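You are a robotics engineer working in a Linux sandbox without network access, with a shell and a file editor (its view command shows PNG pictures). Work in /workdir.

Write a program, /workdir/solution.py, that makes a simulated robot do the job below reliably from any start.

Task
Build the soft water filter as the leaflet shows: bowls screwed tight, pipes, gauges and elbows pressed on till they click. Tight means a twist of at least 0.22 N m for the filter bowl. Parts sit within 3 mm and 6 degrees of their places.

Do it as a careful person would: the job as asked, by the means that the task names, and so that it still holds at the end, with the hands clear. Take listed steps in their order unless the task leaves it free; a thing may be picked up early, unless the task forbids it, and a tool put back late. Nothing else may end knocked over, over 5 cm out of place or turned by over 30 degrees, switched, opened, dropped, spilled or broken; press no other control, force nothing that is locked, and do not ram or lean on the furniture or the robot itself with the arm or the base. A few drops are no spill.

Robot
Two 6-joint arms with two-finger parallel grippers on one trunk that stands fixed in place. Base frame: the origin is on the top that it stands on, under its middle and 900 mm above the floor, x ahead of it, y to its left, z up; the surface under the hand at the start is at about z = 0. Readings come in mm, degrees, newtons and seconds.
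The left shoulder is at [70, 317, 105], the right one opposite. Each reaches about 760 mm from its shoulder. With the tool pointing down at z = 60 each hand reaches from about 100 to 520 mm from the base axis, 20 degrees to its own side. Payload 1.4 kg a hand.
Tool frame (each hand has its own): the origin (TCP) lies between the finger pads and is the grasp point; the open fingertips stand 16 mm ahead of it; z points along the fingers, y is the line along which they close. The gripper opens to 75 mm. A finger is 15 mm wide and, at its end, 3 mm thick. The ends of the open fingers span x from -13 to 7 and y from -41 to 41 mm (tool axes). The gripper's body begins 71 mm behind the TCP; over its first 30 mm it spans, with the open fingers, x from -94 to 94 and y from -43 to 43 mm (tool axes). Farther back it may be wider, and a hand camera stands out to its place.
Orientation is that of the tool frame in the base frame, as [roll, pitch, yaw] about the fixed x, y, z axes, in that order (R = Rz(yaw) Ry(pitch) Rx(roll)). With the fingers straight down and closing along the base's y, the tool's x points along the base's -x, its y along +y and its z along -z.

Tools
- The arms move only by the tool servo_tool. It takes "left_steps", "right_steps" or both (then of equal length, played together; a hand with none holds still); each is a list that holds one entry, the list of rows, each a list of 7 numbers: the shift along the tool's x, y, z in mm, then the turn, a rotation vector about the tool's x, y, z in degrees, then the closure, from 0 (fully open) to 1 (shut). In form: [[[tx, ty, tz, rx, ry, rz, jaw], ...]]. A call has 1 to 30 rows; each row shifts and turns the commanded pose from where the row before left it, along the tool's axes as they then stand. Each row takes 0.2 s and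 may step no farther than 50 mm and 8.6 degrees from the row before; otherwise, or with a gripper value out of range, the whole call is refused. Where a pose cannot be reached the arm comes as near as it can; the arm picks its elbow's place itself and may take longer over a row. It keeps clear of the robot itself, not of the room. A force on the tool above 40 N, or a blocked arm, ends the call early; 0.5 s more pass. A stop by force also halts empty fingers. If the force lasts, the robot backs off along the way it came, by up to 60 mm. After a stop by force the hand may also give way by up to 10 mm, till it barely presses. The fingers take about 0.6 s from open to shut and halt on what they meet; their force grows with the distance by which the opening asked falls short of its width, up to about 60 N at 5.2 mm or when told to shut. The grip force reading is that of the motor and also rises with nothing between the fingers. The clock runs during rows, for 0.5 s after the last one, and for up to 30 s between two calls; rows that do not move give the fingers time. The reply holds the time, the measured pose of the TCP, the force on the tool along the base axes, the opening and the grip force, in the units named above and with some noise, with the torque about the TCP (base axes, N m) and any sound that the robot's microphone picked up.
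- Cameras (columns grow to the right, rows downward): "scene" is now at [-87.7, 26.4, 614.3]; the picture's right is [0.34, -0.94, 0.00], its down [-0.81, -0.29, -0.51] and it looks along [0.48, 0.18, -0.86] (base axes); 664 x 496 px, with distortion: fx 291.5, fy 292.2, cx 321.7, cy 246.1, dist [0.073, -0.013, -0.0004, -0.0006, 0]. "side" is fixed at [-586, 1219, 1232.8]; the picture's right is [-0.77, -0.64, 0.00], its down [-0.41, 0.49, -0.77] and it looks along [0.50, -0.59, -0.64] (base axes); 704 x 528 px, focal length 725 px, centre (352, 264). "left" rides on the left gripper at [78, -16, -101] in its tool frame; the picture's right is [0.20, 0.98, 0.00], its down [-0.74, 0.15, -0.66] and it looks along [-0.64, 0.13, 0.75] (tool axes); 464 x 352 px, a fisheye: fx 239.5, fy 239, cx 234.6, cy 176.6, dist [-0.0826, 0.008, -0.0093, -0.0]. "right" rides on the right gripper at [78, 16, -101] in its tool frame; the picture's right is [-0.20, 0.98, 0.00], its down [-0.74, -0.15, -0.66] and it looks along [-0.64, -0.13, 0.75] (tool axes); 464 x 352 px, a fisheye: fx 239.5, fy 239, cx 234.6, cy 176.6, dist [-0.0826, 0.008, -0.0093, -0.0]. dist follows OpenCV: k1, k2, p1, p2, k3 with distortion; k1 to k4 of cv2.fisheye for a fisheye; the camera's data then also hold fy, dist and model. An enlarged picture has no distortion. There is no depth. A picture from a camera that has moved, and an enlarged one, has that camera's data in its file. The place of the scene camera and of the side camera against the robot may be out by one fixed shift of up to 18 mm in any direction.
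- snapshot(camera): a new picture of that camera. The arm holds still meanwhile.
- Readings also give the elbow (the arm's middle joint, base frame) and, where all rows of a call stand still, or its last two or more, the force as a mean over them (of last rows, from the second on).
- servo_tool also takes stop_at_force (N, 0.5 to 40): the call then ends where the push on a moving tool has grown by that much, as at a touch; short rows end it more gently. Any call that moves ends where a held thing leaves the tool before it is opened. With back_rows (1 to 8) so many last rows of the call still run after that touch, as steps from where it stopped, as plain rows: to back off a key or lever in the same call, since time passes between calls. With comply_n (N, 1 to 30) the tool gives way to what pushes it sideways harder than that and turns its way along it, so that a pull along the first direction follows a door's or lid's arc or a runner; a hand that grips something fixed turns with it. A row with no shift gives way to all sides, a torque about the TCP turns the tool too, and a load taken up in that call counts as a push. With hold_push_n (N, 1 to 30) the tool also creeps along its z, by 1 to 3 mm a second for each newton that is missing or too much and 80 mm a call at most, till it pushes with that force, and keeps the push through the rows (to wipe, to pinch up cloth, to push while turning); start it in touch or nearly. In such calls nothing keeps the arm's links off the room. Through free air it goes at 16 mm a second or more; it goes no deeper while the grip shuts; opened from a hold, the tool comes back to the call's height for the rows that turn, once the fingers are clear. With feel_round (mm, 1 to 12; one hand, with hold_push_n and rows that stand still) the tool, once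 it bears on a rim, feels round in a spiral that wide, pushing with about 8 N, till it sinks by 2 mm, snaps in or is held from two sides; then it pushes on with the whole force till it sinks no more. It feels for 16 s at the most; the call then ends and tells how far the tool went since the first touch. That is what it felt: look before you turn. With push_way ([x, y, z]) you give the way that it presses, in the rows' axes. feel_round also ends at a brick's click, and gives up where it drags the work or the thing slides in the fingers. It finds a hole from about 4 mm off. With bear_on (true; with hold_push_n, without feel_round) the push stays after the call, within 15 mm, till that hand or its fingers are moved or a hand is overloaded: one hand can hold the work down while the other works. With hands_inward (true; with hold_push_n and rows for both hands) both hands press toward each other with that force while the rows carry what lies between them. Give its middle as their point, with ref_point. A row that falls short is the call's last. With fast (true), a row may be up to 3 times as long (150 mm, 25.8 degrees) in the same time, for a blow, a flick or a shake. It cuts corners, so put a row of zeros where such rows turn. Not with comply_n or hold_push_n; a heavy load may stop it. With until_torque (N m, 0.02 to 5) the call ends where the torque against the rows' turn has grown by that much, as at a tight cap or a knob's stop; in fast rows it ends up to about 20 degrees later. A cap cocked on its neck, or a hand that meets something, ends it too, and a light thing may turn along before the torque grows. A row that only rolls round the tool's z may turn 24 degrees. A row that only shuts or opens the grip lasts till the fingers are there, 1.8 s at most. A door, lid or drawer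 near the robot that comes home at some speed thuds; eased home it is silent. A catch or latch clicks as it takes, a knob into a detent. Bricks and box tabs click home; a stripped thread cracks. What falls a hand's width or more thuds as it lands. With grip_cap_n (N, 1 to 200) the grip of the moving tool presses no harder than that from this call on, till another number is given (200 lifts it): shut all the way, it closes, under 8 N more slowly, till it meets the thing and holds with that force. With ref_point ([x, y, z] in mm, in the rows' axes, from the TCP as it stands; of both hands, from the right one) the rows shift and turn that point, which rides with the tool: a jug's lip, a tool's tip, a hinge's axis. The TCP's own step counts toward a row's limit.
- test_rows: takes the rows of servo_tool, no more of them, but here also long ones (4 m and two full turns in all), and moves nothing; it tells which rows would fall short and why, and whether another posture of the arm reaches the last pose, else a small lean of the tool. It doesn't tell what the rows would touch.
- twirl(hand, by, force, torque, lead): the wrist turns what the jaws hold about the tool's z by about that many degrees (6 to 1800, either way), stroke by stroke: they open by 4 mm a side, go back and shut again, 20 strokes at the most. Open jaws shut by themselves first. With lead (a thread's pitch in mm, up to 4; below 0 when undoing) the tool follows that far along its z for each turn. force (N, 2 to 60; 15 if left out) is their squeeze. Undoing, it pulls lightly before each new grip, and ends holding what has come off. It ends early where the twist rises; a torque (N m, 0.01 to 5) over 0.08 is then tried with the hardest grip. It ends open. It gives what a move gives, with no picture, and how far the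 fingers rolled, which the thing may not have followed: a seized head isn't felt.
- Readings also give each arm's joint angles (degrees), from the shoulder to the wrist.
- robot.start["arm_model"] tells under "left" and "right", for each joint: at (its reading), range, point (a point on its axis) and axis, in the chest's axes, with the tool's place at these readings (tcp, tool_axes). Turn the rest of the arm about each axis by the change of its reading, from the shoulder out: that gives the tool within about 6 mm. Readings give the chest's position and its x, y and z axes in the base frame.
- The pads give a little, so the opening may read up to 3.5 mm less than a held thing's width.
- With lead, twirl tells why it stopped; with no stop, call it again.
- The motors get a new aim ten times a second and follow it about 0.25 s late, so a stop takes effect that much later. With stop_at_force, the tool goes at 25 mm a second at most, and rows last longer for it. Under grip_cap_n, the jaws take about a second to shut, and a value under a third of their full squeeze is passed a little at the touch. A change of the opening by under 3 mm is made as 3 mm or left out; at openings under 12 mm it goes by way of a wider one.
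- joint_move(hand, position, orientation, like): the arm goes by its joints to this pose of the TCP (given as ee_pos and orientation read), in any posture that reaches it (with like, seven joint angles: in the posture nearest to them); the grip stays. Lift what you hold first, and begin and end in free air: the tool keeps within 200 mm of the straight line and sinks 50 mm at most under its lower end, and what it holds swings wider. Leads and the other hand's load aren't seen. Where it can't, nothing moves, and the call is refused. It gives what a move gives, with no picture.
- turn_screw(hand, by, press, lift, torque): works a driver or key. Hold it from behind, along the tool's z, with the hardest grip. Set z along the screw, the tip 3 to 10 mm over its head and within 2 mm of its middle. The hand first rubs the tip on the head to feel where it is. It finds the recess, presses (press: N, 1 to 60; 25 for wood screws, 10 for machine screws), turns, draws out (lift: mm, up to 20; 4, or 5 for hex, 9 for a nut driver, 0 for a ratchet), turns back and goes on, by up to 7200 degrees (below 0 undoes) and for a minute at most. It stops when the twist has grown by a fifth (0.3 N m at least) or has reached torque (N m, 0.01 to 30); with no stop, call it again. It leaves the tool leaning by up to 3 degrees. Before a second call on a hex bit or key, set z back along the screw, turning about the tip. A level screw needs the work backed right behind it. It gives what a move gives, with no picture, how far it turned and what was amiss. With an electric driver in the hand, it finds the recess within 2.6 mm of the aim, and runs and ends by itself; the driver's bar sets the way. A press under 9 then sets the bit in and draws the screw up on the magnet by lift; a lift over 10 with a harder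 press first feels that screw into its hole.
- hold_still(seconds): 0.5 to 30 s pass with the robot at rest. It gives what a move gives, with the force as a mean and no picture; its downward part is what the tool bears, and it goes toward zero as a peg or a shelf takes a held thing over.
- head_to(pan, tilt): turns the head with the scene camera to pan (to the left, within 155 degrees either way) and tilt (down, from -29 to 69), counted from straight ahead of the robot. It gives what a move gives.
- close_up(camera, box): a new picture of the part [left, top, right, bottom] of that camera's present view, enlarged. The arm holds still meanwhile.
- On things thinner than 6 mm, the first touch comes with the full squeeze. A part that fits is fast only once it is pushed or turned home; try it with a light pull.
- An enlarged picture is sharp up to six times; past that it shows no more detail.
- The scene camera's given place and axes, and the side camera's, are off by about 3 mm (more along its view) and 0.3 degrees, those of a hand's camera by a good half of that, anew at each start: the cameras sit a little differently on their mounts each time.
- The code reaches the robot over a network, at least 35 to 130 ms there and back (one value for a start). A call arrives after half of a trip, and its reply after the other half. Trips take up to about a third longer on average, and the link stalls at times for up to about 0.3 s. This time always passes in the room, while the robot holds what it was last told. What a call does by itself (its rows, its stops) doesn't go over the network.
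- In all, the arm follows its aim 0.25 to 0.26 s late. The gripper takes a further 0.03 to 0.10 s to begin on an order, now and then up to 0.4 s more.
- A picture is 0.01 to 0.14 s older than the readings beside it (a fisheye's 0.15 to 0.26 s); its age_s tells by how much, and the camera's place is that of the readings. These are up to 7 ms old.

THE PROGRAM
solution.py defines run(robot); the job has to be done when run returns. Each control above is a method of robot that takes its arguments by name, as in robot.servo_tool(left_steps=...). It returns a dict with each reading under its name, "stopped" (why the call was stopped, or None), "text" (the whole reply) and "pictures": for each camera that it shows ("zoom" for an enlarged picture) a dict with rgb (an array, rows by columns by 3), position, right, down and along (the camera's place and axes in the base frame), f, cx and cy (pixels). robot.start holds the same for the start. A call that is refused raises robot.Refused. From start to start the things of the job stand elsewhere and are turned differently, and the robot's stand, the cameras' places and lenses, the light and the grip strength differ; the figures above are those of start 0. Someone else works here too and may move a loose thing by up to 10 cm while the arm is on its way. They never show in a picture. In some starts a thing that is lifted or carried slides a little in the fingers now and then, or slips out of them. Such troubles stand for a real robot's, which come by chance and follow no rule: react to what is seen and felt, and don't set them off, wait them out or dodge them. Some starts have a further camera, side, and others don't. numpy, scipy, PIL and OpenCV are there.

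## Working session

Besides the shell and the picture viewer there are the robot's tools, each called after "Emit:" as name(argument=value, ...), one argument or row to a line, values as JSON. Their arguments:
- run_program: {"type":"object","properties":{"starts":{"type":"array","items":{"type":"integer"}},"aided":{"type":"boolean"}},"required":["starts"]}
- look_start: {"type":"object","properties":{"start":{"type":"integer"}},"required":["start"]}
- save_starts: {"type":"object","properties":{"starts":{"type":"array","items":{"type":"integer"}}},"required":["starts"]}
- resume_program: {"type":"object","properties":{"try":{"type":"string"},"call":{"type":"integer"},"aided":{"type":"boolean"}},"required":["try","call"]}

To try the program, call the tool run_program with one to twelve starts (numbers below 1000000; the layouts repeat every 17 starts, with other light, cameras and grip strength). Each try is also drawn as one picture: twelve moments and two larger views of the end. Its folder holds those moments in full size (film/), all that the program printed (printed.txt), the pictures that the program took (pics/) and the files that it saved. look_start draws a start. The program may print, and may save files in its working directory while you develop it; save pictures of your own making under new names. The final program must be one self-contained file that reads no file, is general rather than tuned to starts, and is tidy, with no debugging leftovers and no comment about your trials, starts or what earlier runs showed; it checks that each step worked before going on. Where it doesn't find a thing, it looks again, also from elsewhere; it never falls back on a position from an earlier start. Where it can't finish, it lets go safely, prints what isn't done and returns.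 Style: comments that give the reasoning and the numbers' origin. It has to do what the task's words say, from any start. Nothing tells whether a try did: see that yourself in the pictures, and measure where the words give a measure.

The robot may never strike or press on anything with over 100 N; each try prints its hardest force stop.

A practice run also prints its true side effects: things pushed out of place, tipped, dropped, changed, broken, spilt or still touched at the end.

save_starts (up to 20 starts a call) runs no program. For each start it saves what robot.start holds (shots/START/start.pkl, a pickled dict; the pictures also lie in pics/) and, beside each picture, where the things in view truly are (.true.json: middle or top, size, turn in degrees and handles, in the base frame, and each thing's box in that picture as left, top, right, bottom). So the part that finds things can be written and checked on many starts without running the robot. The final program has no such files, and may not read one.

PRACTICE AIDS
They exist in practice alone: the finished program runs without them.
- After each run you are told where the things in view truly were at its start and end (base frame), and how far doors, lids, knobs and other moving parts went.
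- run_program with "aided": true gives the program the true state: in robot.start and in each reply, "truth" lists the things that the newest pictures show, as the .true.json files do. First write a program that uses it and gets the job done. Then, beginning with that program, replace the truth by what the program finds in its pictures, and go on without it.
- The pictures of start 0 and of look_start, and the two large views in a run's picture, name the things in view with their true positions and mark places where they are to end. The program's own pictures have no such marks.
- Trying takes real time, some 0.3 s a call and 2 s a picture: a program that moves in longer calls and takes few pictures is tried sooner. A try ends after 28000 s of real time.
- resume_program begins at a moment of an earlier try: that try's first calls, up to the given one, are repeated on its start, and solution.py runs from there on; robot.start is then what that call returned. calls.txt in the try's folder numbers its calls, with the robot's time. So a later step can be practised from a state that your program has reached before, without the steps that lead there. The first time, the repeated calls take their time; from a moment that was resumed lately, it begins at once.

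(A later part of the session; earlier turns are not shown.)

```bash
cd /workdir/dev; sed -n 1,360p src/g_steps.py
```

```text
# ---------------------------------------------------------------------------
# The work
# ---------------------------------------------------------------------------

class Builder:
    HOVER = 14.0  # the fingertips stay this far over things until they are seen close up
    ATTEMPTS = 10  # for each seat
    AWKWARD = 8.0  # a plan that costs more is worth a second grip on the way

    def __init__(self, robot):
        self.robot, self.bench = robot, Bench(robot)
        self.stock_taken = False  # since the last pick

    # ----- getting about

    def travel(self, arm, goal):
        """Takes the hand to a pose (or as near as it gets), with the other hand out of the way."""
        for other in self.bench.arms:
            if other is not arm:
                self.park(other)
        arm.parked = False
        self.go(arm, arm.nearest(goal, None, 0.3, 1.5))

    def go(self, arm, joints):
        arm.follow(Space(self.bench, arm).route(joints), speed=30, pause=3, free=True)

    def park(self, arm):
        """Folds the arm high over its own foot, turned a little outward."""
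        if not arm.parked:
            yaw = 35 * np.sign(arm.base[1])
            joints = arm.nearest(hand_pose(arm.base + turn(yaw * UP) @ (220, 0, 200), yaw, 12), None, 0.3, 3)
            if self.bench.block is None:
                arm.move(raised(arm.tool, max(0, 200 - arm.tool[2, 3])))
                arm.follow([joints])
            else:
                self.go(arm, joints)
            arm.parked = True

    def park_both(self):
        for arm in self.bench.arms:
            self.park(arm)

    def look_from(self, arm, point, height, swing=0, pitch=15):
        """Puts the hand over a point, swung from the heading in which the arm points."""
        self.travel(arm, hand_pose((*point[:2], self.bench.board + height), heading(point - arm.base) + swing, pitch))

    def over(self, tool, part, gap=HOVER):
        """The tool's pose raised till the fingertips, 16 mm ahead, are a gap over the part."""
        top = part.top
        if any(seat.part is part for seat in self.bench.seats):  # a ring lies lower than the spigot
            top = max(top, self.bench.block[2, 3] + BLOCK.SPIGOT_HEIGHT)
        return raised(tool, top + gap + 16 - tool[2, 3])

    # ----- taking stock

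    def locate_block(self):
        bench = self.bench
        self.park_both()
        pan, down = self.robot.start["head pan, tilt"]
        for head in (None, (pan + 25, down), (pan - 25, down), (pan - 55, down), (pan, down - 15)):
            if head:
                self.robot.head_to(pan=head[0], tilt=head[1])
            seen = bench.find_block()
            if seen is not None:
                return bench.anchor(seen)
        raise Trouble("the filter block is not to be seen")

    def calibrate(self, arm):
        """Learns the camera's place from the fingertips, and the arm's errors from the block."""
        bench, good = self.bench, 0
        nearer = unit((arm.base - bench.block[:3, 3]) * (1, 1, 0))
        far = np.linalg.norm((arm.base - bench.block[:3, 3])[:2])
        point = bench.block[:3, 3] + nearer * max(20, far - 400)
        for height, swing, pitch in ((170, 0, 20), (140, 35, 12), (130, -35, 12), (130, 0, 35), (150, 0, 25)):
            self.look_from(arm, point, height, swing, pitch)
            if not good:
                arm.find_mount()
            view = bench.sight_block(arm, vital=False)
            if view:
                good, arm.balance = good + 1, white_balance(view, bench.block, bench.bodies(BLOCK))
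            if good == 4:
                break
        if good < 2:
            raise Trouble(f"the {arm.side} hand's camera does not find the block")

    def search(self):
        """Looks for missing parts with the hands from all over the bench, and at last with the head."""
        bench = self.bench
        points = [bench.block[:3, 3] + (x, y, 0) for y in (330, -330, 120, -120) for x in (-70, 70)]
        if bench.last_lost:
            points.sort(key=lambda point: np.linalg.norm(point - bench.last_lost.middle))
        for swing, point in itertools.product((0, 40, -40), points):
            if not any(map(bench.missing, SHAPES)):
                return
            arm = min(bench.arms, key=lambda arm: np.linalg.norm(arm.base - point))
            self.look_from(arm, point, 170, swing, 10)
            bench.scan_below(arm)
        self.park_both()
        bench.scan_scene()

    def take_stock(self, point):
        """Looks whether the loose parts round a point are still in their places; any other is sought anew."""
        bench = self.bench
        for part in bench.loose():
            if np.linalg.norm((part.middle - point)[:2]) < 200:
                arm = min(bench.arms, key=lambda arm: np.linalg.norm(arm.base - part.middle))
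                self.look_from(arm, part.middle, 170, 0, 10)
                if not bench.confirm(arm, part):
                    bench.forget(part)
        self.stock_taken = True

    def prepare(self):
        bench = self.bench
        self.locate_block()
        bench.scan_scene()
        for ring in bench.loose("ring"):
            bench.find_rack(ring)
        for arm in bench.arms[::-1]:
            self.calibrate(arm)
        self.search()
        bench.mark_area()

    # ----- picking

    def plan(self, parts, seats, choices):
        """The cheapest way to take one of the parts to one of the seats with one of the grips, or None."""
        bench, plans = self.bench, []
        for arm in bench.arms:
            spaces = {part: Space(bench, arm, part) for part in parts}
            for grip, (part, space) in itertools.product(choices, spaces.items()):
                picks = space.picks(part, grip)
                for seat in seats if picks else ():
                    places = space.places(seat, grip, grip.held)
                    plans += [Plan(arm, part, grip, pick, seat, place) for pick in picks for place in places]
        return min(plans, key=lambda plan: plan.cost, default=None)

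    def inspect(self, arm, part, shift):
        """Measures a loose part from close by. One that rests on the board also corrects the arm."""
        bench, shape, expected = self.bench, part.shape, part.frame
        spin = 8 if shape.period or part.fallen else 0.01
        leeway = part.leeway(shift, spin)
        view, bodies = bench.close_view(arm, part, 8 + 2 * shift), bench.bodies(part)
        doubt = arm.doubt(expected[:3, 3])
        fit = Fit(view, shape, expected, leeway + doubt, bodies)
        if fit.support < 0.9:  # the rough search may have leapt to other edges
            near = [Fit(view, shape, start, leeway + doubt, bodies, rough=False) for start in (expected, fit.frame)]
            fit = max(fit, *near, key=lambda fit: fit.support)
        if fit.support < 0.9:  # it may be turned or shifted further than was thought
            wide = leeway + spread(6, 0, 0, spin)
            other = best_fit(view, shape, part.turned(30), wide + doubt, bodies)
            trace("  other?", difference(other.frame, expected), other, fit.support)
            if other.support > fit.support + 0.08:
                fit, leeway, expected = other, wide, other.guess
        trace("  inspect", part.kind, difference(fit.frame, part.frame), fit.frame[:3, 3], fit)
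        if not fit.convincing:
            bench.forget(part)
            raise Trouble(f"the {part.kind} is not where it was")
        seen, before = inverse(arm.tool) @ fit.frame, part.frame
        arm.learn(fit, expected, leeway)
        if part.kind == "gauge" and not part.fallen:
            seen = spun(seen, dial_turn(view, fit.frame))
        part.move_to(arm.tool @ seen)
        if np.abs(difference(part.frame, before) / (12, 12, 12, 5, 5, 20)).max() > 1:
            raise Trouble(f"the {part.kind} lies otherwise than planned for")

    def pick(self, plan):
        bench, arm, part, grip = self.bench, plan.arm, plan.part, plan.grip
        trace("SEAT", plan.seat.name, arm.side, part.frame[:3, 3], "pitch", grip.pitch, "yaw", heading(plan.pick.tool[:3, 1]) - 90, heading(plan.place.tool[:3, 1]) - 90, "cost", grip.cost, plan.pick.cost, plan.place.cost)
        plan.seat.plan, part.frame = plan, plan.pick.tool @ grip.held
        hover = self.over(plan.pick.tool, part)
        headroom = Space(bench, arm, part).headroom(hand_solids(hover, arm.FULL_OPENING))
        self.travel(arm, raised(hover, max(0, self.HOVER - headroom)))
        arm.set_fingers(grip.width + 16)
        bench.sight_block(arm, vital=False)
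        self.inspect(arm, part, 4)
        if not self.stock_taken and bench.stranger_near(arm, part):
            raise Trouble(f"something has come to stand beside the {part.kind}")
        arm.descend(self.over(part.frame @ grip.frame, part, 2), 2)
        self.inspect(arm, part, 1.5)
        arm.descend(raised(part.frame @ grip.frame, grip.sink), 1)
        if grip.sink:
            arm.move(raised(part.frame @ grip.frame, -grip.sink), 5)
        if not self.grasp(arm, grip):
            bench.forget(part)
            raise Trouble(f"the fingers have missed the {part.kind}")
        arm.part, arm.grip, arm.held, arm.source = part, grip, inverse(arm.tool) @ part.frame, part.frame
        self.stock_taken = False
        self.see_held(arm)
        arm.move(raised(arm.tool, 20))

    def grasp(self, arm, grip):
        """Shuts the fingers, and tells whether they hold something of the right width."""
        arm.set_fingers(0, grip.force)
        trace("  gripped", arm.width, arm.reading[arm.side + "_grasp_force"])
        return grip.fits(arm.width)

    def grasp_seated(self, arm, grip):
        if not self.grasp(arm, grip):
            raise Trouble("the fingers have missed")
        arm.grip, arm.held = grip, grip.held

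    def see_held(self, arm):
        """Measures how the part sits in the fingers.

        A small swivel hardly shows, so the part is taken to sit as it did, unless the
        picture clearly tells that it has slid.
        """
        part = arm.part
        part.frame = arm.tool @ arm.held
        view, bodies = self.bench.close_view(arm, part, 16), self.bench.bodies(part)
        guess, slack = part.frame, arm.slack(1.2, 4 if part.kind == "ring" else 0.6)
        fit = Fit(view, part.shape, guess, slack, bodies, rough=False)
        if fit.seen < 0.25:  # a neighbour hides it
            return
        if fit.support < 0.9:
            fit = max(fit, Fit(view, part.shape, guess, slack, bodies), key=lambda fit: fit.support)
        if fit.support < 0.9:
            guesses = [raised(guess, -drop) for drop in (0, 8, 16, 24)]
            slid = best_fit(view, part.shape, guesses, arm.slack(4, 8), bodies)
            trace("  slid?", part.kind, difference(slid.frame, guess), slid, fit.support)
            fit = slid if slid.support > fit.support + 0.08 else fit
        trace("  held", part.kind, difference(fit.frame, guess), (inverse(arm.tool) @ fit.frame)[:3, 3], fit)
        if fit.support < 0.5:
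            raise Trouble(f"the {part.kind} does not show in the fingers")
        arm.held = inverse(arm.tool) @ fit.frame

    def release(self, arm, play=13):
        if arm.part:
            arm.part.frame = arm.tool @ arm.held
        arm.part = arm.held = None
        arm.set_fingers(arm.width + play)

    # ----- setting on

    def seated_tool(self, seat):
        """The pose of the hand, turned about as planned, at which what it holds is on the seat."""
        plan = seat.plan
        tools = [spun(self.bench.place_of(seat), spin) @ seat.letting_go(plan.grip, plan.arm.held)
                 for spin in range(0, 360, seat.period or 1)]
        return max(tools, key=lambda tool: np.trace(tool[:3, :3].T @ plan.place.tool[:3, :3]))

    def carry(self, seat):
        """Takes the held part to where it hangs well over its seat."""
        arm = seat.plan.arm
        self.travel(arm, raised(self.seated_tool(seat), seat.entry + 22))
        if not arm.grip.fits(arm.width):
            raise Trouble(f"the {seat.kind} has slipped out")

    def aim(self, seat, height):
        """Brings the held part to a height over its seat, looking till it is there."""
        arm = seat.plan.arm
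        for looks in range(4):
            self.see_held(arm)
            self.bench.sight_block(arm)
            goal = self.seated_tool(seat)
            offset = (arm.tool @ arm.held - raised(goal, height) @ arm.held)[:3, 3]
            trace("  offset", offset)
            if np.linalg.norm(offset[:2]) < 0.7 + 0.25 * looks and abs(offset[2]) < 3:
                break
            arm.settle(raised(goal, height))
        return goal

    def lower(self, seat, entry, end):
        """Lowers the held part past the entry of a guide. Where it bears on the rim, tries beside."""
        arm = seat.plan.arm
        # The chamfers catch from about 1 mm off, which is also how well the arm steers.
        for beside in np.vstack([np.zeros((3, 3)), 1.3 * circle(4), 2.3 * circle(6)]):
            goal = self.aim(seat, entry + 3)
            aside = nudged(goal, np.r_[beside, 0, 0, 0])
            if beside.any():
                arm.settle(raised(aside, entry + 2))
            # Aiming 7 mm too low presses with 5 N, under which the hand sinks by 2 mm.
            arm.move(raised(aside, entry - 7), 5)
            height = (arm.tool - goal)[2, 3]
            trace("  entered", entry, height, arm.reading[arm.side + "_force"])
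            if height < entry - 2.5:
                arm.move(raised(goal, end), 8)
                height = (arm.tool - goal)[2, 3]
                trace("  lowered", end, (arm.tool @ arm.held - goal @ arm.held)[:3, 3], arm.reading[arm.side + "_force"])
                if height < end + 4:
                    return goal
            arm.settle(raised(goal, entry + 3), 2)
        raise Trouble(f"the {seat.kind} does not go on")

    def hook(self, seat):
        """Lowers the ring's far side just beyond the neck and draws it back against the neck.

        The side that is held is then clear of the rim, and falls when the fingers open.
        """
        arm = seat.plan.arm
        goal = self.aim(seat, seat.entry + 3)
        beyond = np.r_[unit((goal @ arm.held - goal)[:3, 3] * (1, 1, 0)), 0, 0, 0]
        arm.settle(nudged(goal, 1.5 * beyond), 1, 3)
        trace("  hooked", (arm.tool @ arm.held - goal @ arm.held)[:3, 3], beyond[:2])
        arm.move(nudged(goal, -2.5 * beyond), 3)
        arm.move(arm.tool, 3)  # or the strained arm would spring back as the fingers open
        trace("  drawn", (arm.tool @ arm.held - goal @ arm.held)[:3, 3])

    def set_on(self, seat):
        """Carries the held part to its seat, sets it on and makes it fast as far as one grip does."""
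        arm = seat.plan.arm
        self.carry(seat)
        if seat.kind == "ring":
            self.hook(seat)
        elif seat.kind == "bowl":
            self.lower(seat, seat.entry, THREAD + 3)
            goal = self.aim(seat, THREAD + 3)
        else:
            goal = self.lower(seat, seat.entry, 0)
        seat.part, arm.part = arm.part, None
        seat.part.frame = self.bench.place_of(seat)
        if seat.kind == "bowl":
            seat.part.frame = raised(seat.part.frame, THREAD)
            arm.move(raised(goal, THREAD - 1), 5, 2)
        elif seat.force:
            self.press(seat, goal)
        self.release(arm, 22 if seat.kind == "ring" else 13)  # a near finger would lift the ring again
        arm.move(self.over(arm.tool, seat.part))

    def set_down(self, spot):
        """Carries the held part to a free spot and stands it there."""
        arm, part = spot.plan.arm, spot.plan.arm.part
        self.bench.shunned.append(self.bench.place_of(spot)[:3, 3])  # till it has proved to be free
        self.carry(spot)
        self.see_held(arm)
        self.bench.sight_block(arm, vital=False)
        goal = self.seated_tool(spot)
        arm.settle(raised(goal, 5), 2)
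        arm.move(raised(goal, -2), 4)
        self.bench.shunned.pop()
        self.release(arm)
        place = *part.frame[:2, 3], self.bench.board + spot.rest[2, 3]
        part.frame = pose(place, facing(part.frame) @ spot.rest[:3, :3])
        part.resting = not part.fallen
        arm.move(self.over(arm.tool, part))

    def replan(self, arm, seats):
        """A plan that takes the held part, as it now sits in the fingers, to the first seat that can be reached."""
        space = Space(self.bench, arm)
        for seat in seats:
            places = space.places(seat, arm.grip, arm.held)
            if places:
                place = min(places, key=lambda place: place.cost)
                seat.plan = Plan(arm, arm.part, arm.grip, place, seat, place)
                return seat.plan
        return None

    def put_aside(self, arm, seat):
        plan = self.replan(arm, self.bench.spots(arm.part, seat))
        if plan:
            self.set_down(plan.seat)
        else:
            self.put_back(arm)

    def put_back(self, arm):
        """Returns the held part to where it was taken from, which needs no camera."""
        part, goal = arm.part, arm.source @ inverse(arm.held)
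        self.travel(arm, raised(goal, 25))
        arm.move(goal, 5)
        self.release(arm)
```

```bash
cd /workdir/dev; sed -n 360,700p src/g_steps.py
```

```text
        self.release(arm)
        arm.move(self.over(arm.tool, part))

    def shift(self, part, spots, choices):
        """Moves a part to one of the first of the spots that a grip allows. Tells whether it did."""
        spots = iter(spots)
        while batch := list(itertools.islice(spots, 6)):
            plan = self.plan([part], batch, choices)
            if plan:
                self.pick(plan)
                self.set_down(plan.seat)
                return True
        return False

    def make_room(self, part, seat):
        """Moves the nearest neighbour that can be moved away from a part that no hand gets at."""
        apart = {other: np.linalg.norm((other.middle - part.middle)[:2]) for other in self.bench.loose()}
        for other in sorted(apart, key=apart.get):
            if other is not part and not other.fallen and apart[other] < 120:
                self.bench.level_out(other)
                spots = [spot for spot in self.bench.spots(other, seat)
                         if np.linalg.norm(self.bench.place_of(spot)[:3, 3] - part.middle) > 130]
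                if self.shift(other, spots, grips(other.kind)):
                    return

    def lying_spots(self, part, seat):
        """Yields spots, each with a heading, where a lying part could be gripped to stand it up."""
        spaces = [Space(self.bench, arm, part) for arm in self.bench.arms]
        for spot, spin in itertools.product(self.bench.spots(part, seat), range(0, 360, 30)):
            local = spun(spot.local, spin)
            laid = Part(part.kind, self.bench.block @ local @ part.shape.rest(part.lean))
            # The hand leans over the part's top end.
            costs = [pick.cost for grip in turning_grips(laid, [42]) if grip.frame[2, 2] < 0
                     for space in spaces for pick in space.picks(laid, grip)]
            if costs and min(costs) < 5:
                yield Spot(part.kind, local, spot.cost + min(costs), part.lean, period=360)

    def set_up(self, part, seat):
        """Stands a fallen part up again, a quarter turn at a time.

        Near the board the hand leans only some 40 degrees either way, so the part is let go
        12 degrees short; it would topple from about 25. One that lies awkwardly is first laid anew.
        """
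        for _ in range(4):
            if not part.fallen:
                return
            end = 90 * (part.lean == 180), 12 * np.sign(part.lean)
            spots = [Spot(part.kind, spot.local, spot.cost, *end) for spot in self.bench.spots(part, seat)]
            if not (self.shift(part, spots, turning_grips(part, (-38, -32, -26, 36, 42, 48)))
                    or self.shift(part, self.lying_spots(part, seat), lying_grips(part))):
                break
        self.make_room(part, seat)
        raise Trouble(f"the {part.kind} has fallen over and cannot be stood up")

    def fetch(self, seat):
        """Ends with a part for the seat in a hand, and with a plan for taking it there."""
        bench = self.bench
        for arm in bench.arms:
            if arm.part:
                usable = arm.part.kind == seat.kind and tilt(arm.source) < 45
                if usable and seat.tries % 3 and self.replan(arm, [seat]):  # each third try takes a new grip
                    return
                self.put_aside(arm, seat)
        parts = bench.loose(seat.kind)
        # A part that went astray may lie on the seat itself, so no other one goes there meanwhile.
        if not parts or seat.plan and bench.missing(seat.kind):
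            raise Trouble(f"the {seat.kind} is not to be seen")
        for part in parts:
            if not part.resting:
                bench.level_out(part)
        # One that leans on something or is on the block would be in the way.
        parts = [part for part in parts if not part.resting or bench.over_block(part.middle)] or parts
        for part in parts:
            self.set_up(part, seat)
        plan = self.plan(parts, [seat], grips(seat.kind))
        if not plan or plan.cost > self.AWKWARD:
            part = plan.part if plan else min(parts, key=lambda part: np.linalg.norm(part.middle - bench.block[:3, 3]))
            if self.shift(part, bench.spots(part, seat), grips(seat.kind)):
                plan = self.plan([part], [seat], grips(seat.kind))
        if not plan:
            self.make_room(part, seat)
            raise Trouble(f"no hand can take the {seat.kind} to its seat")
        self.pick(plan)

    # ----- making fast

    def press(self, seat, goal):
        """Pushes harder step by step till the part clicks."""
        arm = seat.plan.arm
        clicks = arm.clicks
        for force in range(8, seat.force + 1, 4):
            try:
                arm.move(goal, 5, force)
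            finally:  # it may click in a move that is cut short
                seat.fast = arm.clicks > clicks
            trace("  pressed", force, (arm.tool @ arm.held - goal @ arm.held)[:3, 3], arm.reading[arm.side + "_force"], arm.width)
            if seat.fast:
                break
        arm.move(goal, 5)

    def press_again(self, seat):
        """Takes the best grip there is on a part that has righted itself on its nipples, and presses."""
        bench, part = self.bench, seat.part
        spaces = {arm: Space(bench, arm, part) for arm in bench.arms}
        seat.plan = plan = min([Plan(arm, part, grip, place, seat, place)
                                for arm, grip in itertools.product(bench.arms, grips(seat.kind))
                                for place in spaces[arm].places(seat, grip, grip.held)],
                               key=lambda plan: plan.cost, default=seat.plan)
        arm, tool = plan.arm, plan.place.tool
        self.travel(arm, self.over(tool, part))
        arm.set_fingers(plan.grip.width + 12)
        bench.sight_block(arm)
        arm.settle(raised(tool, 2), 1)
        self.grasp_seated(arm, plan.grip)
        self.press(seat, tool)
        self.release(arm)
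        arm.move(self.over(arm.tool, part))
        return arm

    def circling(self, seat, tool):
        """The poses, 5 degrees apart, through which the hand can go clockwise round the seat."""
        arm, axis, tools = seat.plan.arm, self.bench.place_of(seat), []
        space = Space(self.bench, arm, seat.part)
        for angle in range(5, 161, 5):
            turned = spun(axis, -angle) @ inverse(axis) @ tool
            if not space.option(turned, (SCREW_GRIP.width + 13, SCREW_GRIP.width), 5):
                break
            tools.append(turned)
        return tools

    def stroke(self, seat, start):
        """Turns the gripped bowl on, pressing lightly, till the wrist's way ends or it is tight.

        Once the bowl meets the ring, the twist grows by 0.012 N m a degree. The reading includes
        the wrist's friction, so 0.33 N m are asked beyond what it reads while the bowl runs free.
        """
        arm, tools = seat.plan.arm, self.circling(seat, start)
        while tools and not seat.fast:
            free = np.median([0.08] + seat.twists)
            count = 1 if arm.twist > free + 0.08 else 3
            path = [arm.joints]
            for tool in tools[:count]:
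                path.append(arm.nearest(tool, path[-1]))
            arm.follow(path[1:], 25, arm.stretch(path[-1], 3, arm.held[:3, 3]), pause=1)
            tools = tools[count:]
            if seat.part.frame[2, 3] > self.bench.place_of(seat)[2, 3] + 2.5:
                seat.twists.append(arm.twist)
            seat.fast = arm.twist > free + 0.33
            trace("  twist", len(tools), arm.twist, free, (arm.tool - start)[2, 3], arm.width, level=1 if arm.twist > free + 0.08 else 2)
        arm.move(arm.tool, 5)

    def screw(self, seat):
        """Takes a new grip on the bowl, as far anticlockwise as pays, and turns it on."""
        arm, axis = seat.plan.arm, self.bench.place_of(seat)
        upright = pose((*axis[:2, 3], seat.part.frame[2, 3]), turn(heading(axis[:3, 3] - arm.base) * UP))
        starts = [spun(upright, angle) @ SCREW_GRIP.frame for angle in (80, 60, 40, 20)]
        start = max(starts, key=lambda tool: len(self.circling(seat, tool)))
        arm.set_fingers(SCREW_GRIP.width + 14)
        if arm.tool[2, 3] < start[2, 3] + 10:  # still round the bowl
            path = [arm.joints]
            for tool in self.circling(seat, raised(start, 2))[::-1]:
                if difference(tool, arm.tool)[5] > 0:
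                    path.append(arm.nearest(tool, path[-1]))
            arm.follow(path, 35, pause=0)
        else:
            self.travel(arm, self.over(start, seat.part))
        arm.settle(start, 1)
        self.grasp_seated(arm, SCREW_GRIP)
        self.stroke(seat, start)
        self.release(arm)

    def flatten(self, seat):
        """A ring that hangs askew has its high side on the neck's rim, and a gap at its low side.

        The shut fingers push the low side in, which frees the high side, and then press that down.
        """
        bench, ring = self.bench, seat.part
        place = bench.place_of(seat)[:3, 3]
        frame = pose(place, turn((heading(ring.frame[:3, 2]) - 90) * UP))  # y points to the low side
        start = 39 + np.linalg.norm((ring.frame[:3, 3] - place)[:2])
        # (y, height) of the fingertips, which together are 6 mm thick; the ring's radius is 29.
        stations = [(start, 36), (start, 2.5), (28.5, 2.5), (35, 2.5), (35, 36),
                    (-27, 36), (-27, 22), (-27, 6), (-29, 36)]
        ways = []
        for arm, yaw, pitch in itertools.product(bench.arms, (0, 180), (0, 8, 15, 22, 30)):
            space = Space(bench, arm, ring)
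            tools = [frame @ Grip(height, 2, yaw, pitch, 0, y).frame for y, height in stations]
            options = [space.option(tools[number], (0, 0), 20) for number in (1, 6)]
            if all(options):
                ways.append((sum(option.cost for option in options), arm, tools))
        if not ways:
            raise Trouble("the ring cannot be pressed down")
        _, arm, tools = min(ways, key=lambda way: way[0])
        self.travel(arm, tools[0])
        arm.set_fingers(0, 15)
        bench.sight_block(arm)
        for number, tool in enumerate(tools):
            if number in (2, 7):  # in touch with the ring
                arm.move(tool, 4)
            else:
                arm.settle(tool, 1 if number in (1, 6) else 3)
            trace("  station", number, (arm.tool - tool)[:3, 3], arm.reading[arm.side + "_force"])
        return arm

    def review(self, seat, arm):
        """Measures the part on its seat. Gives its height over it; one that is off it is loose again."""
        bench, part = self.bench, seat.part
        place, ring = bench.place_of(seat), seat.kind == "ring"
        # A ring may hang with one side on the rim, 16 degrees askew.
        guesses = [nudged(place, np.r_[0, 0, 7.7, 16 * axis]) for axis in circle(6)] if ring else [raised(place, 4)]
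        needed = 0.8 if ring else 0.5
        for rise in (0, 30):
            if rise:
                arm.move(raised(arm.tool, rise))
            bench.sight_block(arm)
            view, bodies = bench.close_view(arm, part, 14), bench.bodies(part)
            fit = Fit(view, part.shape, place if ring else part.frame, spread(1, 1.5, 1.5, 3), bodies)
            if fit.support < needed + 0.15:
                askew = best_fit(view, part.shape, guesses, spread(4, 4, 6, 5), bodies)
                trace("  askew?", (askew.frame - place)[:3, 3], tilt(askew.frame), askew, fit.support)
                fit = askew if askew.support > fit.support + 0.05 else fit
            offset = (fit.frame - place)[:3, 3]
            trace("  review", offset, tilt(fit.frame), heading(fit.frame[:3, 0]) - heading(place[:3, 0]), fit)
            if fit.support > needed:
                break
        else:
            if seat.fast:
                return 0
            bench.forget(part)
            raise Trouble(f"the {part.kind} does not show on its seat")
        part.frame = fit.frame
        if np.linalg.norm(offset[:2]) > (15 if ring else 3.5) and not seat.fast:
            seat.part, part.resting = None, False
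            raise Trouble(f"the {part.kind} is beside its seat")
        return offset[2]

    def complete(self, seat):
        """Takes up the work on a seat from whatever state it is in."""
        if not any(arm.part for arm in self.bench.arms):
            self.search()
        if seat.part:
            self.travel(seat.plan.arm, self.over(seat.plan.place.tool, seat.part))
        else:
            self.fetch(seat)
            self.set_on(seat)
        arm = seat.plan.arm
        for rounds_left in range(16 if seat.kind == "bowl" else 3, -1, -1):
            height = self.review(seat, arm)
            seated = height < 2.2 and tilt(seat.part.frame) < 4.5
            if seat.kind == "bowl":
                seat.done = seat.fast = seat.fast and seated
            else:
                seat.done = seat.fast if seat.force else seated
            if seat.done:
                return arm.move(self.over(arm.tool, seat.part))
            if not rounds_left:
                break
            if seat.kind == "bowl":
                self.screw(seat)
            elif seat.kind == "ring":
                arm = self.flatten(seat)
            elif seat.force:
                arm = self.press_again(seat)
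            else:
                break
        seat.part.resting, seat.part = False, None
        raise Trouble(f"the {seat.name} does not sit as it should")

    # ----- the whole job

    def draw_back(self, arm):
        """After trouble the hand rises. Shut fingers open first, unless they still carry their part."""
        if arm.part and not self.grasp(arm, arm.grip):
            self.bench.forget(arm.part)
            arm.part = None
        if not arm.parked:
            if not arm.part and not arm.opening:
                self.release(arm)
            if arm.tool[2, 3] < 180:  # higher up it is clear of all parts
                arm.move(raised(arm.tool, 30))

    def recover(self):
        bench = self.bench
        for arm in bench.arms:
            self.draw_back(arm)
        working = [arm.tool[:3, 3] for arm in bench.arms if not arm.parked and not arm.part]
        if bench.block_astray:
            bench.block_astray, bench.block_checked = False, True
            self.locate_block()
        for point in working:
            self.take_stock(point)

    def work_on(self, seat):
        for seat.tries in range(self.ATTEMPTS):
            try:
                if seat.tries:
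                    self.recover()
                return self.complete(seat)
            except Trouble as trouble:
                print(f"{seat.name}: {trouble}")

    def build(self):
        """Works through the leaflet. A step that fails ends the work, since the later ones build on it."""
        self.prepare()
        for seat in self.bench.seats:
            checkpoint(self, seat.name)
            self.work_on(seat)
            if not seat.done:
                break

    def withdraw(self):
        """Leaves the hands empty and clear, however the work has ended."""
        for _, arm in itertools.product(range(3), self.bench.arms):
            try:
                self.draw_back(arm)
                if arm.part:
                    self.put_back(arm)
                self.park(arm)
            except Trouble as trouble:
                print(trouble)


def run(robot):
    builder = Builder(robot)
    try:
        builder.build()
    except Exception as error:  # whatever ends the work, the hands must still let go safely
        print(error)
    builder.withdraw()
    undone = [seat.name for seat in builder.bench.seats if not seat.done]
    print("Not done: " + ", ".join(undone) if undone else "The filter is built.")
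```

```bash
cd /workdir/dev; cat src/f_plan.py; cat release.py; cat b.sh; cat e12.py
```

```text
# ---------------------------------------------------------------------------
# Planning: which hand takes a part, how, and by which way
# ---------------------------------------------------------------------------

class Grip:
    """One way to hold a part. frame: the tool's pose in the part's frame."""

    def __init__(self, tip, reach, yaw, pitch, width, offset=0.0, cost=0.0, base=np.eye(4)):
        """tip: how high over the base the fingers end; offset: along its y.

        The base is a level frame, by default the part's own. Its z axis passes through
        the middle of the pads at `reach` over the fingers' end.
        """
        # Leaning makes the front corner, at x = 7 and z = 16, the lowest point of a finger.
        sine, cosine = abs(np.sin(pitch * RAD)), np.cos(pitch * RAD)
        behind = min(5.5, 1.3 * reach / (sine + cosine))
        pad = 7 - behind, 0, 16 - (reach - behind * sine) / cosine
        self.frame = base @ hand_pose(offset * Y_AXIS + (tip + reach) * UP, yaw, pitch) @ inverse(pose(pad))
        self.held = inverse(self.frame)  # the part's pose in the tool's frame
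        self.tip, self.pitch, self.width, self.force, self.sink = tip, pitch, width, 200, 0.0
        self.over = np.eye(4)  # the part's pose in its seat's frame when it is let go
        # At 12 degrees of lean a downward push runs through the soft wrist's axis.
        self.cost = cost + ((pitch - 12) / 25) ** 2

    def fits(self, width):
        """Whether the fingers hold the part; the pads give by up to 3.5 mm."""
        return max(1.0, self.width - 6) < width < self.width + 2.5


def ring_grip(side, pitch, tip):
    """The ring squashes at a touch, so it is pinched by its wall.

    The inner finger then cannot pass the neck's rim. Instead the ring is tipped till its far
    side hooks behind the neck, and falls the rest of the way.
    """
    wall = side * 26.75
    grip = Grip(tip, 2.5 - tip, 0, pitch, 5, wall, cost=4 * (tip > 0))
    grip.force, grip.sink = 15, 1.5 * (tip > 0)
    grip.over = pose((0, wall, BLOCK.NECK_HEIGHT + 2 - tip), turn(side * 11 * X_AXIS)) @ pose(-wall * Y_AXIS)
    return grip


# Nearly upright, so that the hand can go far round the bowl.
SCREW_GRIP = Grip(70, 8, 0, 6, 56.5)


def grips(kind):
    pitches = (0, 8, 15, 22, 30, 38, 45)
    if kind == "ring":
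        # On its rack the fingers can pass the ring; on the board they cannot.
        return [ring_grip(side, pitch, tip) for side in (1, -1) for pitch in pitches for tip in (-2.5, 0.3)]
    if kind == "bowl":
        return [Grip(68, 8, 0, pitch, 56.5) for pitch in pitches]
    if kind == "gauge":
        return [Grip(20, 7, yaw, pitch, 34) for pitch in pitches for yaw in range(0, 360, 15)]
    if kind == "link pipe":
        return [Grip(11, 8, 0, pitch, 50) for pitch in pitches]
    if kind.endswith("elbow"):  # across the body, or from the body to the spout's end
        return [Grip(13, 8, yaw, pitch, *size) for pitch in pitches
                for yaw, size in ((90, (18,)), (270, (18,)), (0, (33, 7.5, 0.5)), (180, (33, 7.5, 0.5)))]
    return [Grip(48, 8, 0, pitch, 37) for pitch in pitches]


def level_grips(part, point, width, yaws, pitches):
    """Grips that close level on a point of a fallen part."""
    base = inverse(part.frame) @ pose(apply(part.frame, point), facing(part.frame))
    return [Grip(-6, 6, yaw, pitch, width, base=base) for yaw in yaws for pitch in pitches]


def turning_grips(part, pitches):
    """Grips that close along a fallen part's y, so that leaning the hand stands it up."""
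    point, width = {"bowl": ((0, 0, 60), 55), "gauge": ((0, 0, 28), 34), "pipe": ((0, 0, 22), 50),
                    "elbow": ((0, 7.5, 25), 33), "cartridge": ((0, 0, 48), 37)}[part.kind.split()[-1]]
    return level_grips(part, point, width, (0, 180), pitches)


def lying_grips(part):
    """All grips on a fallen part; a pipe may also be taken by the two ends of an upright."""
    pitches, length = range(-24, 49, 12), part.shape.height
    posts = {"pipe": (-16, 16), "elbow": (0,)}.get(part.kind.split()[-1], ())
    return turning_grips(part, pitches) + [
        grip for y in posts for grip in level_grips(part, (0, y, length / 2), length, (90, 270), pitches)]


class Option:
    """A pose of a hand, with its joint readings and its cost."""

    def __init__(self, tool, joints, cost):
        self.tool, self.joints, self.cost = tool, joints, cost


class Plan:
    """Which arm takes which part, with which grip and poses, to which seat."""

    def __init__(self, arm, part, grip, pick, seat, place):
        self.arm, self.part, self.grip, self.pick, self.seat, self.place = arm, part, grip, pick, seat, place
        self.cost = grip.cost + pick.cost + seat.cost + place.cost


class Space:
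    """What one arm has to keep clear of, as things stand."""

    FAR = 30.0  # gaps beyond this all count the same

    def __init__(self, bench, arm, without=None):
        self.bench, self.arm = bench, arm
        clouds = [apply(bench.block, BLOCK.skin)] + [apply(rack, RACK) for rack in bench.racks]
        clouds += [apply(part.frame, part.shape.skin) for part in bench.parts if part not in (without, arm.part)]
        for other in bench.arms:
            if other is not arm and other.parked:
                clouds.append(corners_of(hand_solids(other.tool, other.opening)))
        self.cloud, self.into_block = np.vstack(clouds), inverse(bench.block)
        self.movable = [(part.middle, part.shape.radius, part.top) for part in bench.loose() if part is not without]

    def gap(self, bodies):
        """The least distance from any of the (pose, solids) pairs to the things on the bench."""
        gap = self.FAR
        for frame, solids in bodies:
            local = (self.cloud - frame[:3, 3]) @ frame[:3, :3]
            for solid in solids:
                corners = apply(frame, solid.points)
                gap = min(gap, corners[:, 2].min() - self.bench.board,
                          BLOCK.slab.distance(apply(self.into_block, corners)).min())
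                near = ((local > solid.points.min(0) - gap) & (local < solid.points.max(0) + gap)).all(1)
                if near.any():
                    gap = min(gap, solid.distance(local[near]).min())
        return gap

    def loaded_hand(self, joints):
        """The hand and what it holds, as (pose, solids) pairs."""
        arm, tool = self.arm, self.arm.tool_at(joints)
        bodies = hand_solids(tool, max(arm.opening, arm.width))
        return bodies + [(tool @ arm.held, arm.part.shape.solids)] if arm.part else bodies

    def gap_at(self, joints):
        return self.gap(self.loaded_hand(joints))

    def headroom(self, bodies):
        """How high the bodies are over the loose parts, wherever within 100 mm someone may have put these."""
        points = corners_of(bodies)
        return min([points[np.linalg.norm((points - middle)[:, :2], axis=1) < 100 + radius, 2].min(initial=np.inf) - top
                    for middle, radius, top in self.movable], default=np.inf)

    def overhang(self, bodies):
        """How far the hand sticks out past the kit, where other things may stand unmeasured."""
        return max(0, outside(self.bench.area, corners_of(bodies)).max())

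    def option(self, tool, openings, lift, force=0.0, point=None):
        """Rates a pose of the hand that is reached from `lift` mm above; None if it is ruled out."""
        arm = self.arm
        outward = tool[:3, 3] - arm.base
        # The wrist rolls 118 degrees either way, and the arm is 760 mm long.
        if np.linalg.norm(outward[:2]) > 680 or unit(outward[:2]) @ (tool[1, 1], -tool[0, 1]) < -0.6:
            return None
        if min(np.linalg.norm((tool[:3, 3] - other.base)[:2]) for other in self.bench.arms) < 140:
            return None  # neither foot lets the fingers come nearer
        hand = hand_solids(tool, openings[0])
        gap = self.gap(hand + hand_solids(tool, openings[1])[:2])
        joints = arm.solve(tool) if gap > 0 else None
        above = None if joints is None else arm.solve(raised(tool, lift), joints)
        if above is None:
            return None
        aims = [joints, above] + ([joints + arm.stretch(joints, force, point)] if force else [])
        room, foot = min(map(arm.room, aims)), min(map(arm.foot_gap, aims))
        if room < 0.5 or foot < 2:
            return None
        cost = sum((weight * max(0, 1 - margin / ample)) ** 2
                   for margin, ample, weight in ((gap, 12, 2), (room, 11, 1.6), (foot, 20, 2)))
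        cost += (self.overhang(hand) / 25) ** 2 + (joints[5] / 110) ** 2 + 5 * (self.gap([(tool, [SIGHT])]) < 0)
        cost += (max(0, 60 - above[2]) / 11) ** 2  # a nearly straight arm creeps and steers badly
        return Option(tool, joints, cost)

    def options(self, frame, period, relative, *needs):
        """The usable poses of the hand relative to a part, turned in any way that looks the same."""
        options = [self.option(spun(frame, spin) @ relative, *needs) for spin in range(0, 360, period or 15)]
        return list(filter(None, options))

    def picks(self, part, grip):
        period = 360 if part.fallen or part.kind == "gauge" else part.shape.period
        return self.options(part.frame, period, grip.frame, (grip.width + 14, grip.width), 12)

    def places(self, seat, grip, held):
        """The poses of the hand at which a part, held like that, is on a seat."""
        return self.options(self.bench.place_of(seat), seat.period, seat.letting_go(grip, held),
                            (grip.width + 10, grip.width), max(12, seat.entry + 4), seat.force, held[:3, 3])

    def leg(self, start, end):
        """A way between two postures: the wrist turns evenly while the tool goes straight, or round the foot."""
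        arm = self.arm
        first, last = arm.chain(start)[0][:3, 3], arm.chain(end)[0][:3, 3]
        count = int(max(np.linalg.norm(last - first) / 15, np.abs(end - start).max() / 6)) + 1
        path = []
        for share in np.arange(1, count + 1) / count:
            joints, place = start + share * (end - start), first + share * (last - first)
            wanted = min(15, arm.foot_gap(start) + 50 * share, arm.foot_gap(end) + 50 * (1 - share))
            for number in range(6):
                if number > 1:
                    place += unit((place - arm.base) * (1, 1, 0)) * max(0, wanted - arm.foot_gap(joints))
                tool, pivots, axes = arm.chain(joints)
                slope = arm.jacobian(tool[:3, 3], pivots, axes)[:3, :3]
                joints[:3] += np.linalg.solve(slope.T @ slope + 0.05 * np.eye(3), slope.T @ (place - tool[:3, 3]))
            path.append(joints.clip(arm.limits[:, 0] + 0.5, arm.limits[:, 1] - 0.5))
        return path

    def route(self, end):
        """Up, across and down to a posture, no higher than it takes to pass everything well."""
        arm = self.arm
        clearance = 25 if arm.part else 15  # a part may slide down between the fingers
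        ends = [(joints, arm.tool_at(joints)) for joints in (arm.joints, end)]
        needed = min(clearance, self.gap_at(arm.joints) - 1, self.gap_at(end) - 1)
        best, best_gap = None, -np.inf
        for top in max(tool[2, 3] for _, tool in ends) + np.arange(0, 200, 15):
            first, second = [arm.nearest(raised(tool, top - tool[2, 3]), joints, 0.2, 1.5) for joints, tool in ends]
            across = self.leg(first, second)
            path = self.leg(arm.joints, first) + across + self.leg(second, end)
            # A part that may be in the way counts for less than one that is known to be.
            headroom = min(self.headroom(self.loaded_hand(joints)) for joints in across)
            gap = min(min(map(self.gap_at, across)) - clearance, (headroom - 10) / 100)
            if gap >= 0 or gap > best_gap:
                gap = min(gap, min(map(self.gap_at, path)) - needed)
            if gap > best_gap:
                best, best_gap = path, gap
            if gap >= 0:
                break
        trace("  route top", top, "gap", best_gap, "needed", needed, level=1 if best_gap < 0 else 2)
        return best


"""Builds the final solution.py: the sources without the dev tracing."""
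import glob, re, ast, sys
text=''.join(open(f).read() for f in sorted(glob.glob('/workdir/dev/src/*.py')))
lines=[l for l in text.split('\n') if not re.match(r'\s*(trace|checkpoint)\(',l)]
text='\n'.join(lines).rstrip('\n')+'\n'
text=re.sub(r'\n{4,}','\n\n\n',text)
assert not re.search(r'(?<![.])trace[(]|checkpoint',text)
tree=ast.parse(text)
# unused locals, names and attributes
for fn in ast.walk(tree):
    if isinstance(fn,ast.FunctionDef):
        st={n.id for n in ast.walk(fn) if isinstance(n,ast.Name) and isinstance(n.ctx,ast.Store)}|{a.arg for a in fn.args.args}
        ld={n.id for n in ast.walk(fn) if isinstance(n,ast.Name) and isinstance(n.ctx,ast.Load)}
        for n in st-ld-{'self'}:
            if not n.startswith('_'): print('unused',fn.name,n)
loads={n.id for n in ast.walk(tree) if isinstance(n,ast.Name) and isinstance(n.ctx,ast.Load)}|{n.attr for n in ast.walk(tree) if isinstance(n,ast.Attribute) and isinstance(n.ctx,ast.Load)}
for n in ast.walk(tree):
    if isinstance(n,(ast.FunctionDef,ast.ClassDef)) and n.name not in loads and not n.name.startswith('__') and n.name!='run': print('never used',n.name)
    if isinstance(n,ast.Attribute) and isinstance(n.ctx,ast.Store) and n.attr not in loads and n.attr!='__dict__': print('attr never read',n.attr)
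    if isinstance(n,ast.Name) and isinstance(n.ctx,ast.Store) and n.id not in loads and not n.id.startswith('_'): print('name never read',n.id)
import builtins
defined={n.id for n in ast.walk(tree) if isinstance(n,ast.Name) and isinstance(n.ctx,ast.Store)}|{n.name for n in ast.walk(tree) if isinstance(n,(ast.FunctionDef,ast.ClassDef,ast.ExceptHandler))}|{a.arg for n in ast.walk(tree) if isinstance(n,ast.arguments) for a in n.args+n.kwonlyargs+[x for x in (n.vararg,n.kwarg) if x]}|{(a.asname or a.name) for n in ast.walk(tree) if isinstance(n,(ast.Import,ast.ImportFrom)) for a in n.names}|set(dir(builtins))
for n in ast.walk(tree):
    if isinstance(n,ast.Name) and n.id not in defined: print('undefined',n.id,n.lineno)
for i,l in enumerate(text.split('\n')):
    if len(l)>120: print('long',i+1,len(l))
open(sys.argv[1] if len(sys.argv)>1 else '/workdir/solution.py','w').write(text); print(len(text.split('\n')),'lines')
#!/bin/bash
cd /workdir/dev; cat src/*.py wrap.py $1 > ../solution.py; python3 -m py_compile ../solution.py
# drops every part once, about 110 mm into its carry
Builder.ATTEMPTS=7
DROP=[None]; DONE=set(); RNG=[None]
_send=Arm.send
def send(s,rows,lag,**o):
    hit=False
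    if DROP[0] is not None and s.part:
        rows=[list(r) for r in rows]
        for r in rows:
            DROP[0]-=np.linalg.norm(r[:3])
            if DROP[0]<0: r[6]=max(0,1-(s.grip.width+12)/75); hit=True
    _send(s,rows,lag,**o)
    if hit: DROP[0]=None; trace('DROPPED',s.part.kind); raise Trouble('dropped')
Arm.send=send
_carry=Builder.carry
def carry(s,seat):
    if not isinstance(seat,Spot) and seat.name not in DONE and WHICH(seat):
        DONE.add(seat.name); DROP[0]=RNG[0].uniform(60,220)
    _carry(s,seat); DROP[0]=None
Builder.carry=carry
WHICH=lambda seat: RNG[0].random()<(0.15 if seat.kind=='bowl' else 0.25 if 'cartridge' in seat.kind else 0.75 if seat.kind=='gauge' else 0.4)
def screw(s,seat): seat.fast=True
Builder.screw=screw
_review=Builder.review
def review(s,seat,arm):
    h=_review(s,seat,arm)
    if seat.kind=='bowl': seat.part.frame=raised(s.bench.place_of(seat),h); return 0
    return h
Builder.review=review
def main(R):
    RNG[0]=np.random.default_rng(int(R.start['pictures']['scene']['rgb'].sum()))
    B=Builder(R); B.prepare()
    for seat in B.bench.seats:
        checkpoint(B,seat.name); B.work_on(seat)
        if not seat.done: B.withdraw(); checkpoint(B,'failed '+seat.name)
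        if not seat.done and any(map(B.bench.missing,SHAPES)): break
        if not seat.done:
            for p in B.bench.loose(seat.kind):
                if not p.resting: p.kind="junk"; JUNK.append(seat.kind)
    B.withdraw(); print('undone',[s.name for s in B.bench.seats if not s.done])
JUNK=[]; _missing=Bench.missing
Bench.missing=lambda s,k: max(0,_missing(s,k)-JUNK.count(k))
```

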